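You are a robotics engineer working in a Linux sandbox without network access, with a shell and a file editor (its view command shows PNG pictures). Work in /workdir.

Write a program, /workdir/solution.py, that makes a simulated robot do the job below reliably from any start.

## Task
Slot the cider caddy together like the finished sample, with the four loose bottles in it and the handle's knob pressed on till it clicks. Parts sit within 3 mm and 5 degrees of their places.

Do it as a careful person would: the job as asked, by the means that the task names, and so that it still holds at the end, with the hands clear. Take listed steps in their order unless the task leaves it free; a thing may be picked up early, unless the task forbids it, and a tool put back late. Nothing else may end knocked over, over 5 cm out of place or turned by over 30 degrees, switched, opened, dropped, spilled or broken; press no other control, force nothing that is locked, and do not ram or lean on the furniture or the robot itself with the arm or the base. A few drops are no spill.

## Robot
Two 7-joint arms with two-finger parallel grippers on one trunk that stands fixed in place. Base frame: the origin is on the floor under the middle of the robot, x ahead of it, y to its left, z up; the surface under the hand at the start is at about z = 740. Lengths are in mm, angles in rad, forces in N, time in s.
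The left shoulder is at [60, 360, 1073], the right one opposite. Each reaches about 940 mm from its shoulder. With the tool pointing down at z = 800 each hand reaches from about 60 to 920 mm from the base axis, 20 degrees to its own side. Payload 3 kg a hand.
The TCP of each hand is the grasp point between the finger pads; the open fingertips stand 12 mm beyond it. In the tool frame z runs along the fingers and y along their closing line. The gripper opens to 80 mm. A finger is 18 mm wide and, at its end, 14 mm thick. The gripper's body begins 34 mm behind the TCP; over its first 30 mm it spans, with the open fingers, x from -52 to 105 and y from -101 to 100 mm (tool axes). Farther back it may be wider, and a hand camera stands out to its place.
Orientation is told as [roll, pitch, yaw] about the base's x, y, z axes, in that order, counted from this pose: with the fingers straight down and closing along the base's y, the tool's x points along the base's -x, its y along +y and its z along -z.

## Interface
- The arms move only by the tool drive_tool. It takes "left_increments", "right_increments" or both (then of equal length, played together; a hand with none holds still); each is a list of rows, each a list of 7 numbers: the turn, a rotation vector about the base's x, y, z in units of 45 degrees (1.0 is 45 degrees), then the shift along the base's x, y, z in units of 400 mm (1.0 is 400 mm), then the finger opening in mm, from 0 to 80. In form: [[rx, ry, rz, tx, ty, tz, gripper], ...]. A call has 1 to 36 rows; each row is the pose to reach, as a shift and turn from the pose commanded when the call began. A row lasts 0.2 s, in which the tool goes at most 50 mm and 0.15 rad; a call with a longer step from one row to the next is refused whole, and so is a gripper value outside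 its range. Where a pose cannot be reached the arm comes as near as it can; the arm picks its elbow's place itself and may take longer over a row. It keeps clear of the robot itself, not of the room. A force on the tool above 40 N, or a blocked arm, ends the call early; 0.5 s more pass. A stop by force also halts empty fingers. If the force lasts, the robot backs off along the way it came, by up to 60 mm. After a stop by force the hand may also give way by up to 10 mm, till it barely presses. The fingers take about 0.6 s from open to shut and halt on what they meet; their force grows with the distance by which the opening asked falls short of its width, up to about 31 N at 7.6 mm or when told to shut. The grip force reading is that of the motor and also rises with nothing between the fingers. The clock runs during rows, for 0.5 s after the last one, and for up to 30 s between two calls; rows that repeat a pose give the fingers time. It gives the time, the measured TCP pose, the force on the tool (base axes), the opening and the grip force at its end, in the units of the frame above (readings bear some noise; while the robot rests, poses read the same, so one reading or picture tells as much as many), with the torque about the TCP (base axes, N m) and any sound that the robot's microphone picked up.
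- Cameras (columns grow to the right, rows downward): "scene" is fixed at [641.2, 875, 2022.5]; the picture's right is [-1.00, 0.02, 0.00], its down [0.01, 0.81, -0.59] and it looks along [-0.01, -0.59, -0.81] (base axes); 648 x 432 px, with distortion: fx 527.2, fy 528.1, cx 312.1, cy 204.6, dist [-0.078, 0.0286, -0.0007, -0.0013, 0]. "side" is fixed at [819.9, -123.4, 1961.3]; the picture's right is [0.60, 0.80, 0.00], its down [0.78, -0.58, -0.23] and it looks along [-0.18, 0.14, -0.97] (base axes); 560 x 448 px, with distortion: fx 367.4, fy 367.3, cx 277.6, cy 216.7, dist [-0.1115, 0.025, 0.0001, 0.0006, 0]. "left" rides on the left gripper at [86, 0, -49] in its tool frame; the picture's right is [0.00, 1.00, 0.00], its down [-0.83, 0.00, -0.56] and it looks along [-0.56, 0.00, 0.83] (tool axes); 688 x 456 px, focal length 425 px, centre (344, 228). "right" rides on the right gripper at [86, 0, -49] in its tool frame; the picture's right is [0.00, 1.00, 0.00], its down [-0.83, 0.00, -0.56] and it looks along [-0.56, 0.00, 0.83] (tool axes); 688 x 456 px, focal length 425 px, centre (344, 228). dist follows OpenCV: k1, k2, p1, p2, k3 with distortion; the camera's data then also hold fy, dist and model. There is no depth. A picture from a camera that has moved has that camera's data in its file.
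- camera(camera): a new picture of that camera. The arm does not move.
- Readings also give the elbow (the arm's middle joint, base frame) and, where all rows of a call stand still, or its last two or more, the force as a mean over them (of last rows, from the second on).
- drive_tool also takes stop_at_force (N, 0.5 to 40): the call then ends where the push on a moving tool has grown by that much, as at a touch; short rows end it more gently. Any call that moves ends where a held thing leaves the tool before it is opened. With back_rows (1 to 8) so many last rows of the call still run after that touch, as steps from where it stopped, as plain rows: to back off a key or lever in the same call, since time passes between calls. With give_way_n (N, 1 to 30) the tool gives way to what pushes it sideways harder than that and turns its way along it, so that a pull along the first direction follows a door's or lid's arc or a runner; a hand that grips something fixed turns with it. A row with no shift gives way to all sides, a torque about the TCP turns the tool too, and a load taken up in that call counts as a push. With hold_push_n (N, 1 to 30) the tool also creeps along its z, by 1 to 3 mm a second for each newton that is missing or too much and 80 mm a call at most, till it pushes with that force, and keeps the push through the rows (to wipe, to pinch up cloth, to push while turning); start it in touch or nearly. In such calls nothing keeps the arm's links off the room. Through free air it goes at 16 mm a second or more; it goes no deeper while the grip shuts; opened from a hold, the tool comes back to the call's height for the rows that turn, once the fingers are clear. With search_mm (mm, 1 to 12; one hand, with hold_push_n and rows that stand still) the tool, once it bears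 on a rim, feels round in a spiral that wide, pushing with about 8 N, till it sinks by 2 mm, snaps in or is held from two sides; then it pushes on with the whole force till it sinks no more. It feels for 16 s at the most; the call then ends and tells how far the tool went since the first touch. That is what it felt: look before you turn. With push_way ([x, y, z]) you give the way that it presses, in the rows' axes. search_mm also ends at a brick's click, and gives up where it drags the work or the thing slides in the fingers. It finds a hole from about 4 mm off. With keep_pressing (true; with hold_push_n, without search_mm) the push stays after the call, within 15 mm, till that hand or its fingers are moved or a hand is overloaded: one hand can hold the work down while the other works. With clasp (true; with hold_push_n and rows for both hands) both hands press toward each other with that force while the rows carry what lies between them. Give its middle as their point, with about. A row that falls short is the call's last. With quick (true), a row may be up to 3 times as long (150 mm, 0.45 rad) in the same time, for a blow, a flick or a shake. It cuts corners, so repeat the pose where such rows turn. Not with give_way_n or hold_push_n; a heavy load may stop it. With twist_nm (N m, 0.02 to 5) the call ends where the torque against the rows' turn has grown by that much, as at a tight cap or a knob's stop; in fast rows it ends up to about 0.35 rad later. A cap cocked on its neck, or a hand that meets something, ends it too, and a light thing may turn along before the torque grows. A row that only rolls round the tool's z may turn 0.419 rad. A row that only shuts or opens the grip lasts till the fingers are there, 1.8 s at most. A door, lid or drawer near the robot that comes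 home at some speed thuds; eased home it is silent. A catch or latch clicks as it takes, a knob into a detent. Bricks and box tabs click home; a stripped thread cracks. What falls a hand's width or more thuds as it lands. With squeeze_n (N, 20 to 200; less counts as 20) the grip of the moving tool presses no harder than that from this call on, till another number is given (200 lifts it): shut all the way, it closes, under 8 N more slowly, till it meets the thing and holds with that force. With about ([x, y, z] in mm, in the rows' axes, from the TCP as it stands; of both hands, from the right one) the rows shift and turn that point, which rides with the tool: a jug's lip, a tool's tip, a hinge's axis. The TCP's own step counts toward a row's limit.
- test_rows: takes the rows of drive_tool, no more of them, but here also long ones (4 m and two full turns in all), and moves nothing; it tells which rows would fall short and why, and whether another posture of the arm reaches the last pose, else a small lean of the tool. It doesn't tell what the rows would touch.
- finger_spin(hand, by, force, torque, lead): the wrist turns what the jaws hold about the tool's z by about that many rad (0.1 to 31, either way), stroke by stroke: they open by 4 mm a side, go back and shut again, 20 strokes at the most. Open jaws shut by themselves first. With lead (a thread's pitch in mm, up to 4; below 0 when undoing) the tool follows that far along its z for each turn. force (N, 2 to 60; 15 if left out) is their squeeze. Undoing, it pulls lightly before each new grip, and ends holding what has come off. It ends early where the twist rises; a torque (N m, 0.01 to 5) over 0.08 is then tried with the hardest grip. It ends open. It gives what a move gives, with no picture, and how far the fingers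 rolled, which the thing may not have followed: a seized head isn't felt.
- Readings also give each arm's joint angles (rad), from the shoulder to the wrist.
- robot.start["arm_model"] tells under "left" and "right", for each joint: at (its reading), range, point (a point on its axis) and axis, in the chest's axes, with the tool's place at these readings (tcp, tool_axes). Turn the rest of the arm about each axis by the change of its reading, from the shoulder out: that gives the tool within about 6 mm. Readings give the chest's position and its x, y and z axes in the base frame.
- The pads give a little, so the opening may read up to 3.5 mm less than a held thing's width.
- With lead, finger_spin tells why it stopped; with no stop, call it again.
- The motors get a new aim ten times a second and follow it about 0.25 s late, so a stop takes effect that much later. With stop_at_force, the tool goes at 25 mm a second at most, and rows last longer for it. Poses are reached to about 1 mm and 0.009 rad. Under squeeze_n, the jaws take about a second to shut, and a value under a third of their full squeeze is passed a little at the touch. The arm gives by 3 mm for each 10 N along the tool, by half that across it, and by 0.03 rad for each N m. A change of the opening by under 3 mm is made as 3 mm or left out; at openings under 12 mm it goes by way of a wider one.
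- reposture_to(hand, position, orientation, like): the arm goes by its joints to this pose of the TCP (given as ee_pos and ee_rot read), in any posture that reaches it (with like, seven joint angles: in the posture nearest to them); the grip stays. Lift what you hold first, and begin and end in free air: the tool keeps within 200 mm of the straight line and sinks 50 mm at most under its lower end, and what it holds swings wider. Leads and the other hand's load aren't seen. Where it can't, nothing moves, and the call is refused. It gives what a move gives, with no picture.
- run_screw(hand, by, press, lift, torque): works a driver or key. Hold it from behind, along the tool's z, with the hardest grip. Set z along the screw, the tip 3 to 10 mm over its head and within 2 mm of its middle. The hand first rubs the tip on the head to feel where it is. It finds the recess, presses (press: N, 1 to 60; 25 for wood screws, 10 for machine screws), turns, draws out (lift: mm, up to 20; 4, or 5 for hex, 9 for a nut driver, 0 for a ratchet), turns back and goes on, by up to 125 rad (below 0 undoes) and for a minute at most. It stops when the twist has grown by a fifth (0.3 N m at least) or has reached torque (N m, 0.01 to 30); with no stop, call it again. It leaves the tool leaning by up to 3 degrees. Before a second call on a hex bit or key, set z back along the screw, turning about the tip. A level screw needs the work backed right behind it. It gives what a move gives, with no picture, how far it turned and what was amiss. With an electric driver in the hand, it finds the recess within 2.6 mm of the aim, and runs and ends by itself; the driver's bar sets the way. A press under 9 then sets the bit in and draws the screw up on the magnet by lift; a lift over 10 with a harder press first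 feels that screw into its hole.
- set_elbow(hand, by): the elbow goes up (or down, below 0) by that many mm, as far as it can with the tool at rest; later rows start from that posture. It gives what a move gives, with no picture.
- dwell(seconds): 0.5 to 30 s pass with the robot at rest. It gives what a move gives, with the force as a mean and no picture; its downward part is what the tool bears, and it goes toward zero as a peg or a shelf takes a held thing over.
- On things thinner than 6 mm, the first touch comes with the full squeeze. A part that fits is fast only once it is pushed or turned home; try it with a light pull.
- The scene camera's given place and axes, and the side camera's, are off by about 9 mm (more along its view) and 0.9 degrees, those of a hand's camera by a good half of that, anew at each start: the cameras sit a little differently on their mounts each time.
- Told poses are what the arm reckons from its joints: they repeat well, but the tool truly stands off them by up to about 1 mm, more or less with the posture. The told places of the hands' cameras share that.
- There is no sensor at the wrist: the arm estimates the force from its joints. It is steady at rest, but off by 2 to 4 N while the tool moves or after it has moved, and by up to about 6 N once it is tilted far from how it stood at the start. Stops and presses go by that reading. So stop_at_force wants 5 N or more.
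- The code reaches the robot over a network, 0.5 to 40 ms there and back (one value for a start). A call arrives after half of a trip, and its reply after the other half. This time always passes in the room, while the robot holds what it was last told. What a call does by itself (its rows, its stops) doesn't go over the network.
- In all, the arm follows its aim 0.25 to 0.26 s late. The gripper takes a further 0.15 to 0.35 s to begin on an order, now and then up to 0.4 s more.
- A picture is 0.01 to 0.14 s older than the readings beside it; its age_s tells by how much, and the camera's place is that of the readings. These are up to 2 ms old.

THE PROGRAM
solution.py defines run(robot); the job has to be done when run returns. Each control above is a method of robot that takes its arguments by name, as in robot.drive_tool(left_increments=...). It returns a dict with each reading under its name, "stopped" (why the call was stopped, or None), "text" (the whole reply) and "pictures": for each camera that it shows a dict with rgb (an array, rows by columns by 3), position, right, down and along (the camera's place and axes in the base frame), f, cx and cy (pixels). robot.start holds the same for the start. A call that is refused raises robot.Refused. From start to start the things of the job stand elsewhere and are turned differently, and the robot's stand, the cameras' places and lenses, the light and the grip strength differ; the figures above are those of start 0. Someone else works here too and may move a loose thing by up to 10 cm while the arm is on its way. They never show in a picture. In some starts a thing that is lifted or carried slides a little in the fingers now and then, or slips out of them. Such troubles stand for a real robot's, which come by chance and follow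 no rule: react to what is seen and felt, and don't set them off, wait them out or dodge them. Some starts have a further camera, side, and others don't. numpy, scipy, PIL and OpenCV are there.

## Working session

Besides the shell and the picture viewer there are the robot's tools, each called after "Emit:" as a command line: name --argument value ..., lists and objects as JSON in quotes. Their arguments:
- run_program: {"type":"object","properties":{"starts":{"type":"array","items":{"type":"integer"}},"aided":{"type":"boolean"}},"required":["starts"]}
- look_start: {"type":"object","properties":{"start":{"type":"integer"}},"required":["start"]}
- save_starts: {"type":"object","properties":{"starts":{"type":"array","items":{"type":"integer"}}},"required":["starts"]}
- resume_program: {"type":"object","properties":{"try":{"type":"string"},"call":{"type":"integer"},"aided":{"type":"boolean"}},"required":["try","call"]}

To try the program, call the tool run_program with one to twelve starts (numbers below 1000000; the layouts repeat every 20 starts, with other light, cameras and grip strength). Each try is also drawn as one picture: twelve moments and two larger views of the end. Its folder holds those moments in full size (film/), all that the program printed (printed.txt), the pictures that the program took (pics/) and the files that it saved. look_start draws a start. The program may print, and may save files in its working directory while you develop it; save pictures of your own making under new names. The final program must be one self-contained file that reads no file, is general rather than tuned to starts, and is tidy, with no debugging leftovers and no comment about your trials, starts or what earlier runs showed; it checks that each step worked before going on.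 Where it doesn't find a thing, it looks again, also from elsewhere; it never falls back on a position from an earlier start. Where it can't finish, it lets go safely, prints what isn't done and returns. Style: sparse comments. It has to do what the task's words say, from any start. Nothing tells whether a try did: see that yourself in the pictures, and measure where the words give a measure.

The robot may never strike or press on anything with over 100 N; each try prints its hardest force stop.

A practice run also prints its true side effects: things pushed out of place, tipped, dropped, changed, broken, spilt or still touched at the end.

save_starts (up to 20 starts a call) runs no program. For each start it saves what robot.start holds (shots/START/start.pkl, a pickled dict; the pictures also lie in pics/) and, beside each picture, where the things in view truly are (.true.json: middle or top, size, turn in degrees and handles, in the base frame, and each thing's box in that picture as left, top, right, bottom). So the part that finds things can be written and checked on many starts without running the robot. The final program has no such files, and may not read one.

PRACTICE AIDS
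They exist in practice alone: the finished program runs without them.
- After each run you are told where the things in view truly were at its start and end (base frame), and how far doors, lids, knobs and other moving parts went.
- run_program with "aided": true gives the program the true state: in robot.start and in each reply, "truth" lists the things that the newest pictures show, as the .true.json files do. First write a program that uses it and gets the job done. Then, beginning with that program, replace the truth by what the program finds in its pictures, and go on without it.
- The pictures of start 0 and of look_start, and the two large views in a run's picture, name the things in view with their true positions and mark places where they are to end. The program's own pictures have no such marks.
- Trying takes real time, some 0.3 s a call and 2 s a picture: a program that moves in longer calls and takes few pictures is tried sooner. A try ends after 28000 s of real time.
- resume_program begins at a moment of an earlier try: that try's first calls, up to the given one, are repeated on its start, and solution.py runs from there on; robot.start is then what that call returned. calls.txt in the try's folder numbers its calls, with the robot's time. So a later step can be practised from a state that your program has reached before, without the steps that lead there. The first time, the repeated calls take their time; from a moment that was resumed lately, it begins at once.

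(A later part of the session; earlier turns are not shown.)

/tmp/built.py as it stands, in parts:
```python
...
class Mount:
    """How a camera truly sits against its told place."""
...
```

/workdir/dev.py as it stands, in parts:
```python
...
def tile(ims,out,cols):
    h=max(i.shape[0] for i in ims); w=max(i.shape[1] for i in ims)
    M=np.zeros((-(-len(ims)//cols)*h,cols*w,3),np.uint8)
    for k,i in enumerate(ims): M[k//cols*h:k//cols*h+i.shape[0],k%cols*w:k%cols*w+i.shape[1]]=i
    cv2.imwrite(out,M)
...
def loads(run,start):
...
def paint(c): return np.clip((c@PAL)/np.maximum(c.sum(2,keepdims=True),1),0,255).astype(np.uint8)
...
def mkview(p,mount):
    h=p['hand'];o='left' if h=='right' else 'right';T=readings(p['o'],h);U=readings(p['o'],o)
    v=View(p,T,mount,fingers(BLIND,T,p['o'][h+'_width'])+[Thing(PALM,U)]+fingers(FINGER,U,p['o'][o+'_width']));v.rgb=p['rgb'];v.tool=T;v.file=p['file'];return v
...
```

```bash
cd /workdir && cat dev.py; echo -----; echo ----; cat t7.py t8.py td.py tr.py te.py; ls runs
```

```text
import sys,os,glob,json,pickle,time
_src=''.join(open(f).read() for f in sorted(glob.glob('/workdir/src/*.py')))
open('/tmp/built.py','w').write(_src)
exec(compile(_src,'/tmp/built.py','exec'))
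np.set_printoptions(precision=2,suppress=True,linewidth=200)
CAM0=pose((86,0,-48.2),turn([-0.468,-0.468,1.5193]))
def toolof(p): return pose(p['position'],np.array([p['right'],p['down'],p['along']]).T)@inv(CAM0)
def truth_things(tr):
    out=[]
    for x in tr:
        n=x['name'];c=x['centre'];T=at(c[0],c[1],x['foot_top_z'][0],x['yaw'])
        if n=='caddy floor': out.append(Thing(FLOOR,T))
        elif n=='caddy end': out.append(Thing(END,T))
        elif n=='caddy rail':
            out.append(Thing(RAIL,T))
            out.append(Thing(RACK,at(c[0],c[1],740,x['yaw']+(0 if c[1]>[y for y in tr if y['name']=='caddy floor'][0]['centre'][1] else 180))))
        elif n=='caddy divider': out.append(Thing(UPPER if x['tilt']>90 else LOWER,T))
        elif n=='locking peg': out.append(Thing(PEG,T))
        elif n=='pear cider bottle': out.append(Thing(BOTTLE,T))
        elif n=='handle knob': out.append(Thing(KNOB,T))
        elif n=='key holder': out.append(Thing(HOLDER,T))
        elif n=='caddy handle':
            out.append(Thing(HANDLE,at(*c,x['yaw'])@spin(X,90)@at(z=-93.5)))
            out.append(Thing(REST,at(c[0],c[1],740,x['yaw']-90)))
    return out
def truth(s): return truth_things(json.load(open(f'/workdir/shots/{s}/pics/000_scene.true.json'))['things'])
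def overlay(view,things,S=2,reach=3,crop=None):
    im=cv2.resize(view.rgb[...,::-1].astype(np.uint8),None,fx=S,fy=S,interpolation=cv2.INTER_CUBIC)
    for t in things:
        e=Edges(view,t,[o for o in things if o is not t],reach)
        if not e.count: continue
        r=e.residuals()
        for q,a,w in zip(view.project(apply(t.T,e.points)),r,e.weights):
            cv2.circle(im,tuple(int(v) for v in (q+.5)*S*4-2),4,(0,255,0) if abs(a)<1.2 and w>.1 else (0,0,255),-1,cv2.LINE_AA,2)
    return im
def tile(ims,out,cols):
    h=max(i.shape[0] for i in ims); w=max(i.shape[1] for i in ims)
    M=np.zeros((-(-len(ims)//cols)*h,cols*w,3),np.uint8)
    for k,i in enumerate(ims): M[k//cols*h:k//cols*h+i.shape[0],k%cols*w:k%cols*w+i.shape[1]]=i
    cv2.imwrite(out,M)
def faces(shape,things,views,reach=3,fold=(0,1),thr=0.12,minw=6):
    keys={};rows=[]
    lathe=isinstance(shape.solids[0],Lathe)
    def key(p,n):
        p=p.copy();n=n.copy()
        if lathe:
            r=np.hypot(*p[:2]);n=np.array([(n[:2]@p[:2])/r,0,n[2]]);p=np.array([r,0,p[2]])
        for a in fold:
            if p[a]<0: p[a]*=-1;n[a]*=-1
        n=np.round(n,2)+0.
        k=(tuple(n.tolist()),round(float(n@p)*2)/2 if np.abs(n).max()>.99 else ('z',int(p[2]//(10 if lathe else 25))*(10 if lathe else 25)))
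        return keys.setdefault(k,len(keys))
    for v in views:
        for t in things:
            if t.shape is not shape: continue
            e=Edges(v,t,[o for o in things if o is not t],reach)
            if not e.count: continue
            r=e.residuals();J=e.slopes()[0][:,:3]
            for i,k in enumerate(e.index):
                n1,n2=shape.n1[k],shape.n2[k]
                if e.weights[i]<.2: continue
                if n1@n2>.95: c=[J[i]@n1/2,J[i]@n2/2]
                else: c=J[i]@np.linalg.pinv(np.array([n1,n2]))
                rows.append((key(shape.points[k],n1),key(shape.points[k],n2),c[0],c[1],r[i],e.weights[i]))
    A=np.zeros((len(rows),len(keys)));r=np.array([x[4] for x in rows]);w0=np.array([x[5] for x in rows])
    for i,x in enumerate(rows): A[i,x[0]]+=x[2];A[i,x[1]]+=x[3]
    d=np.zeros(len(keys))
    for s in (3,2,1,.7,.5,.5):
        w=w0/(1+((r+A@d)/s)**2);H=A.T@(w[:,None]*A)+np.eye(len(keys))*.5;d=-np.linalg.solve(H,A.T@(w*r))
    sd=np.sqrt(np.diag(np.linalg.inv(H)))
    print('==',shape.name)
    for k,i in sorted(keys.items(),key=lambda x:str(x[0])):
        if abs(d[i])>thr and sd[i]<1/np.sqrt(minw): print('  ',k,'%+.2f +-%.2f'%(d[i],sd[i]*.5))
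def readings(o,h): return pose(o[h+'_ee_pos'],Rotation.from_euler('xyz',o[h+'_ee_rot']).as_matrix()@DOWN)
def load(run):
    d=glob.glob(f'/workdir/runs/{run:03d}_*')[0];log=pickle.load(open(d+'/log.pkl','rb'))
    files=[f for f in sorted(glob.glob(d+'/pics/*.png'),key=lambda f:int(os.path.basename(f).split('_')[0])) if '/000_' not in f];out=[];k=0
    for n,kw,o in log:
        if o and 'left_ee_pos' in o: last=o
        if n=='camera':
            h=kw['camera'];p=dict(o['pictures'][h]);p['rgb']=cv2.imread(files[k])[...,::-1].copy();p['file']=os.path.basename(files[k]);k+=1
            p['hand']=h;p['o']=last;p['truth']=o.get('truth');out.append(p)
    return log,out
def loads(run,start):
    d=glob.glob(f'/workdir/runs/{run:03d}_start{start}')[0];log=pickle.load(open(d+'/log.pkl','rb'))
    files=[f for f in sorted(glob.glob(d+'/pics/*.png'),key=lambda f:int(os.path.basename(f).split('_')[0])) if '/000_' not in f];out=[];k=0
    for n,kw,o in log:
        if o and 'left_ee_pos' in o: last=o
        if n=='camera':
            h=kw['camera'];p=dict(o['pictures'][h]);p['rgb']=cv2.imread(files[k])[...,::-1].copy();p['file']=os.path.basename(files[k]);k+=1
            p['hand']=h;p['o']=last;p['truth']=o.get('truth');out.append(p)
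    return log,out
def survey(s):
    log,pics=loads(5 if s<3 else 6,s);m={'left':Mount(),'right':Mount()}
    return [mkview(p,m[p['hand']]) for p in pics],m,pics
PAL=np.array([(128,128,128),(130,200,240),(255,80,0),(0,200,0),(20,40,140),(0,255,255)],np.float32)
def paint(c): return np.clip((c@PAL)/np.maximum(c.sum(2,keepdims=True),1),0,255).astype(np.uint8)
SH={s.name:s for s in (FLOOR,END,RAIL,PEG,RACK,REST,LOWER,UPPER,HOLDER,KNOB,HANDLE,BOTTLE)}
def solved(s):
    vs,m,pics=survey(s);th,ms,sl=pickle.load(open('/workdir/res.pkl','rb'))[s]
    for h in m: m[h].T=ms[h]
    for v,a in zip(vs,sl): v.slack=a
    return vs,m,[Thing(SH[n],T) for n,T in th]
def around(im,view,p,r,S):
    c=(view.project(p)*S).astype(int);im=cv2.copyMakeBorder(im,r,r,r,r,0);c=np.clip(c,0,np.array(im.shape[1::-1])-2*r)
    return im[c[1]:c[1]+2*r,c[0]:c[0]+2*r]

def mkview(p,mount):
    h=p['hand'];o='left' if h=='right' else 'right';T=readings(p['o'],h);U=readings(p['o'],o)
    v=View(p,T,mount,fingers(BLIND,T,p['o'][h+'_width'])+[Thing(PALM,U)]+fingers(FINGER,U,p['o'][o+'_width']));v.rgb=p['rgb'];v.tool=T;v.file=p['file'];return v
class End(BaseException): pass
class Replay:
    class Refused(Exception): pass
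    def __init__(s,run,start,stop=None):
        s.log,pics=loads(run,start);s.pics=iter(pics);s.k=0;s.start=s.log[0][2];s.stop=stop;s.file=None
    def __getattr__(s,n):
        def f(**kw):
            s.k+=1
            if s.k>=len(s.log) or s.k==s.stop: raise End(f'log ends at {s.k}')
            m,_,o=s.log[s.k]
            if m!=n: raise End(f'diverged at {s.k}: {n} vs {m}')
            if o is None: raise s.Refused('x')
            if n=='camera':
                p=next(s.pics);s.file=p['file'];return {'pictures':{kw['camera']:p}}
            return o
        return f
def world(run,s):
    th,ms,ol=pickle.load(open(f'/workdir/runs/{run:03d}_start{s}/world.pkl','rb'));m={h:Mount() for h in ms}
    for h in m: m[h].T=ms[h]
    log,pics=loads(run,s)
    return [mkview(p,m[p['hand']]) for p in pics],[Thing(SH[n],T) for n,T in th],m
def faces_multi(shape,data,**k):
    # merge starts by giving faces() per-view thing lists
    import types
    keys={};rows=[];lathe=shape.round;fold=k.get('fold',(0,1));bz=k.get('bz',10 if lathe else 25)
    def key(p,n):
        p=p.copy();n=n.copy()
        if lathe:
            r=np.hypot(*p[:2]);n=np.array([(n[:2]@p[:2])/r,0,n[2]]);p=np.array([r,0,p[2]])
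        for a in fold:
            if p[a]<0: p[a]*=-1;n[a]*=-1
        n=np.round(n,1 if lathe else 2)+0.
        kk=(tuple(n.tolist()),round(float(n@p)*2)/2 if np.abs(n).max()>.99 and not (lathe and n[0]) else ('z',int(p[2]//bz)*bz))
        return keys.setdefault(kk,len(keys))
    for views,things,free in data:
      for v in views:
        for t in free:
            if t.shape is not shape or not v.faces(t): continue
            e=Edges(v,t,[o for o in things if o is not t],3)
            if not e.count: continue
            r=e.residuals();J=e.slopes()[0][:,:3]
            for i,k_ in enumerate(e.index):
                n1,n2=shape.n1[k_],shape.n2[k_]
                if e.weights[i]<.2: continue
                c=[J[i]@n1/2,J[i]@n2/2] if n1@n2>.95 else J[i]@np.linalg.pinv(np.array([n1,n2]))
                rows.append((key(shape.points[k_],n1),key(shape.points[k_],n2),c[0],c[1],r[i],e.weights[i]))
    A=np.zeros((len(rows),len(keys)));r=np.array([x[4] for x in rows]);w0=np.array([x[5] for x in rows])
    for i,x in enumerate(rows): A[i,x[0]]+=x[2];A[i,x[1]]+=x[3]
    d=np.zeros(len(keys))
    for s in (3,2,1,.7,.5,.5):
        w=w0/(1+((r+A@d)/s)**2);H=A.T@(w[:,None]*A)+np.eye(len(keys))*.5;d=-np.linalg.solve(H,A.T@(w*r))
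    sd=np.sqrt(np.diag(np.linalg.inv(H)))
    print('==',shape.name,'; '.join(f"{k_[0]} {k_[1]} {d[i]:+.1f}" for k_,i in sorted(keys.items(),key=lambda x:str(x[0])) if abs(d[i])>.2 and sd[i]<.3))
-----
----
from mock import *
import warnings;warnings.simplefilter('ignore')
ims=[]
for s in map(int,sys.argv[1:]):
    j,r=mjob(s);NOTE_FILE[0]=open('/dev/null','w')
    try:
        for k in range(40):
            if not j.advance(): break
    except (Trouble,Stuck) as e:
        print(s,e,[f.name for f in traceback.extract_tb(e.__traceback__)])
        tb=e.__traceback__
        while tb.tb_next: tb=tb.tb_next
        L=tb.tb_frame.f_locals;ex=[]
        if isinstance(L['self'],Arm):
            a=L['self'];goal=L['goal'];print(a.side,a.held and a.held.name,a.T[:3,3],a.T[:3,2],a.chain.twist(a.T),'->',goal[:3,3],goal[:3,2],a.chain.twist(goal))
            nodes=[a.T,goal]+a.stepping_stones(goal);q,aw=a.chain.solve(nodes)
            for T,qq,w in zip(nodes,q,aw):
                if gap(T,goal)[0]<500 and norm((T-goal)[:2,3])<130: print('  ',T[:3,3].round(),T[:3,2].round(1),round(w,1),round(a.room(T,a.obstacles(),q=qq)),round(a.apart(T,qq)),qq.round(1))
            ex=[Thing(PALM,goal).hull[::3],Thing(PALM,a.T).hull[::3]]
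        ims.append(top(j,ex,.55))
        pickle.dump(([(t.name,t.T) for t in j.things],None,j.outline),open(f'/tmp/stuck{s}.pkl','wb'))
tile(ims,'v/a%s.png'%sys.argv[1],1)
from mock import *
def stuck(s):
    th,_,ol=pickle.load(open(f'/tmp/stuck{s}.pkl','rb'))
    j,r=mjob(s);del j.things[:];j.things+=[Thing(SH[n],T) for n,T in th];j.sample=j.things[1:16]
    j.floor=j.things[0];j.site=j.floor.T;j.laid=True
    for q in j.seats:
        for t in j.loose(q.shape):
            if norm(t.middle-apply(j.floor.T@q.T,q.shape.middle))<6: q.thing=t;break
    return j
if __name__=='__main__':
  j=stuck(8);t=j.loose(PEG)[0];others=[x for x in j.things if x is not t];a=j.right;print(heading(t.T))
  for g in GRASPS[PEG]:
    for tw in twins(PEG):
        T=t.T@tw@g.T
        if T[0,2]>.2: q,aw=a.chain.solve(j.coming(T));print(g.width,T[:3,2],T[:3,0],aw,q[0],a.room(T,others,g.opening,NOTHING))
  for s in range(20):
    j,r=mjob(s);print(s,[(t.name[:3],t.p[:2].round().tolist(),int(min(norm((t.p-a.chain.shoulder)[:2]) for a in j.arms))) for t in j.things[16:] if min(norm((t.p-a.chain.shoulder)[:2]) for a in j.arms)>760])
# td.py rundirs : slip-out statistics
import pickle,sys,glob,numpy as np
for d in sys.argv[1:]:
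    try: log=pickle.load(open(d+'/log.pkl','rb'))
    except Exception: continue
    last=None;grip={};n=0;out=[]
    for k,(c,kw,o) in enumerate(log):
        if not o or 'left_ee_pos' not in o: continue
        for h in('left','right'):
            r=kw.get(h+'_increments') if c=='drive_tool' else None
            if r and r[-1][6]==0 and h not in grip and o[h+'_width']>3: grip[h]=(k,o['time_s'],np.array(o[h+'_ee_pos']),o[h+'_width']);n+=1
            elif h in grip and (o[h+'_width']<grip[h][3]-5 or 'held thing left' in o['text']):
                g=grip.pop(h);p=np.array(o[h+'_ee_pos']);out.append(f"  call {k} {h} pick#{n} w={g[3]} dt={o['time_s']-g[1]:.1f} moved={np.round(p-g[2])} z={p[2]-740:.0f} stopped={o['stopped']} heard={o.get('heard')}")
            elif h in grip and r and r[-1][6]>0: grip.pop(h)
        last=o
    print(d,'picks',n,'t',last and last['time_s']);print('\n'.join(out))
# tr.py run start from to name... : truth of things at camera calls
import pickle,sys,numpy as np
log=pickle.load(open('/workdir/runs/%03d_start%s/log.pkl'%(int(sys.argv[1]),sys.argv[2]),'rb'))
last={};pic=0
for k,(n,kw,o) in enumerate(log):
    if n=='camera': pic+=1
    if not int(sys.argv[3])<=k<=int(sys.argv[4]) or not o or not o.get('truth'): continue
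    row=[]
    for t in o['truth']:
        if any(w in t['name'] for w in sys.argv[5:]):
            s='%s %s y%s t%s'%(t['name'].split()[-1],' '.join('%g'%c for c in t['centre']),t['yaw'],t.get('tilt'))
            if s not in last: row.append(s);last[s]=1
    if row: print(k,'pic',pic,kw.get('camera'),'; '.join(row))
# te.py run start [calls...] : true errors of the parts in the floor's frame (latest truth of each thing up to that call)
import pickle,sys,numpy as np
def errors(log,upto):
    seen={}
    for n,kw,o in log[:upto+1]:
        if o and o.get('truth'):
            for t in o['truth']:
                key=t['name']
                L=seen.setdefault(key,[])
                L[:]=[x for x in L if np.linalg.norm(np.subtract(x['centre'],t['centre']))>25 or (key=='caddy divider' and abs(x['tilt']-t['tilt'])>90)]+[t]
    f=seen['caddy floor'][-1];a=np.radians(f['yaw']);
    if np.sin(a)<0: a+=np.pi
    R=np.array([[np.cos(a),np.sin(a),0],[-np.sin(a),np.cos(a),0],[0,0,1]]);c=np.r_[f['centre'][:2],740]
    nom={'caddy end':[(s*72.3,0,101.2) for s in(1,-1)],'caddy rail':[(0,s*69.2,75) for s in(1,-1)],'caddy divider':[(0,0,58)],'locking peg':[(s*88.9,0,29) for s in(1,-1)],
     'pear cider bottle':[(s*34.8,t*34.8,94) for s in(1,-1) for t in(1,-1)],'caddy handle':[(0.8,0,180)],'handle knob':[(-88.9,0,180)]}
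    out=[]
    for name,ps in nom.items():
        for p in ps:
            best=[(R@(np.array(t['centre'])-c)-p,t) for t in seen.get(name,[])]
            for d,t in [b for b in best if np.linalg.norm(b[0])<14][-2 if name=='caddy divider' else -1:]:
                out.append('%s(%s) t%d'%(name.split()[-1][:4],' '.join('%.1f'%v for v in d),min(t['tilt']%90,-t['tilt']%90)))
    return out
if __name__=='__main__':
    log=pickle.load(open('/workdir/runs/%03d_start%s/log.pkl'%(int(sys.argv[1]),sys.argv[2]),'rb'))
    for k in map(int,sys.argv[3:] or [len(log)]): print(k,*errors(log,k))
002_start0
003_start1
004_start0
005_start0
005_start1
005_start2
006_start10
006_start11
006_start3
006_start4
006_start5
006_start6
006_start7
006_start8
006_start9
007_start17
008_start12
008_start13
008_start14
008_start15
008_start16
008_start17
008_start18
008_start19
009_start0
010_start3
011_start3
012_start0
012_start13
012_start14
012_start3
013_start14
014_start13
015_start1
015_start14
016_start1
016_start14
016_start22
016_start3
016_start45
016_start66
017_start1
018_start1
019_start1
```

```bash
cd /workdir && python3 td.py runs/01[1-9]_*
```

```text
runs/011_start3 picks 1 t 172.2
  call 101 left pick#1 w=20.0 dt=1.6 moved=[ 0.  1. 37.] z=82 stopped=stopped in row 7 (left hand): the held thing left the tool; the commanded pose is now the measured one heard=None
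runs/012_start0 picks 7 t 482.0

runs/012_start13 picks 5 t 377.1

runs/012_start14 picks 15 t 982.1

runs/012_start3 picks 6 t 453.2

runs/013_start14 picks 1 t 1064.1

runs/014_start13 picks 2 t 49.5

runs/015_start1 picks 23 t 1905.6
  call 1004 left pick#23 w=26.6 dt=154.1 moved=[138. 104. 176.] z=205 stopped=stopped in row 13 (left hand): the held thing left the tool; the commanded pose is now the measured one heard=None
runs/015_start14 picks 11 t 800.5
  call 104 right pick#1 w=26.6 dt=14.5 moved=[  14. -307.   49.] z=66 stopped=stopped in row 35 (right hand): the held thing left the tool; the commanded pose is now the measured one heard=thud
  call 314 left pick#7 w=25.2 dt=13.2 moved=[ 54. 257. 183.] z=228 stopped=stopped in row 21 (left hand): the held thing left the tool; the commanded pose is now the measured one heard=thud
runs/016_start1 picks 4 t 215.3

runs/016_start14 picks 8 t 435.0
  call 18 right pick#1 w=26.9 dt=11.8 moved=[-21.  -6. 290.] z=310 stopped=stopped in row 14 (right hand): the held thing left the tool; the commanded pose is now the measured one heard=thud, thud
runs/016_start22 picks 7 t 402.9
  call 45 right pick#2 w=25.5 dt=37.5 moved=[ 0.  0. 50.] z=96 stopped=stopped in row 11 (right hand): the held thing left the tool; the commanded pose is now the measured one heard=None
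  call 85 right pick#4 w=11.7 dt=34.3 moved=[-21.  -1. 284.] z=490 stopped=stopped in row 14 (right hand): the held thing left the tool; the commanded pose is now the measured one heard=thud
runs/016_start3 picks 8 t 439.5
  call 104 right pick#5 w=26.0 dt=1.7 moved=[ 0. -0. 38.] z=83 stopped=stopped in row 7 (right hand): the held thing left the tool; the commanded pose is now the measured one heard=None
runs/016_start45 picks 7 t 398.3
  call 42 right pick#2 w=20.0 dt=24.8 moved=[-68.   9. 290.] z=336 stopped=stopped in row 4 (right hand): the held thing left the tool; the commanded pose is now the measured one heard=thud
runs/016_start66 picks 8 t 480.2

runs/017_start1 picks 7 t 1770.9

runs/018_start1 picks 6 t 1794.0

runs/019_start1 picks 4 t 1652.1
```

```bash
cd /workdir && cat > q.py <<'EOF'
from dev import *
log,pics=loads(19,1)
print(len(pics),[p['file'] for p in pics[:3]])
log,pics=loads(15,14)
print(len(pics))
ims=[]
for k in (25,60,75):
    p=pics[min(k,len(pics)-1)];v=mkview(p,Mount());ims+=[p['rgb'][...,::-1],paint(v.classes)]
tile(ims,'v/a.png',2)
print([t for t in pics[60]['truth']][:2])
EOF
python3 q.py
```

```text
67 ['872_right.png', '877_left.png', '881_left.png']
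138
[{'name': 'caddy floor', 'centre': [590.0, 32.0, 754.0], 'size': [232.0, 128.0, 28.0], 'yaw': -90.0, 'tilt': 0, 'foot_top_z': [740.0, 768.0]}, {'name': 'caddy divider', 'centre': [591.0, 32.0, 798.0], 'size': [126.0, 8.0, 60.0], 'yaw': -90.0, 'tilt': 0, 'foot_top_z': [768.0, 828.0]}]
```

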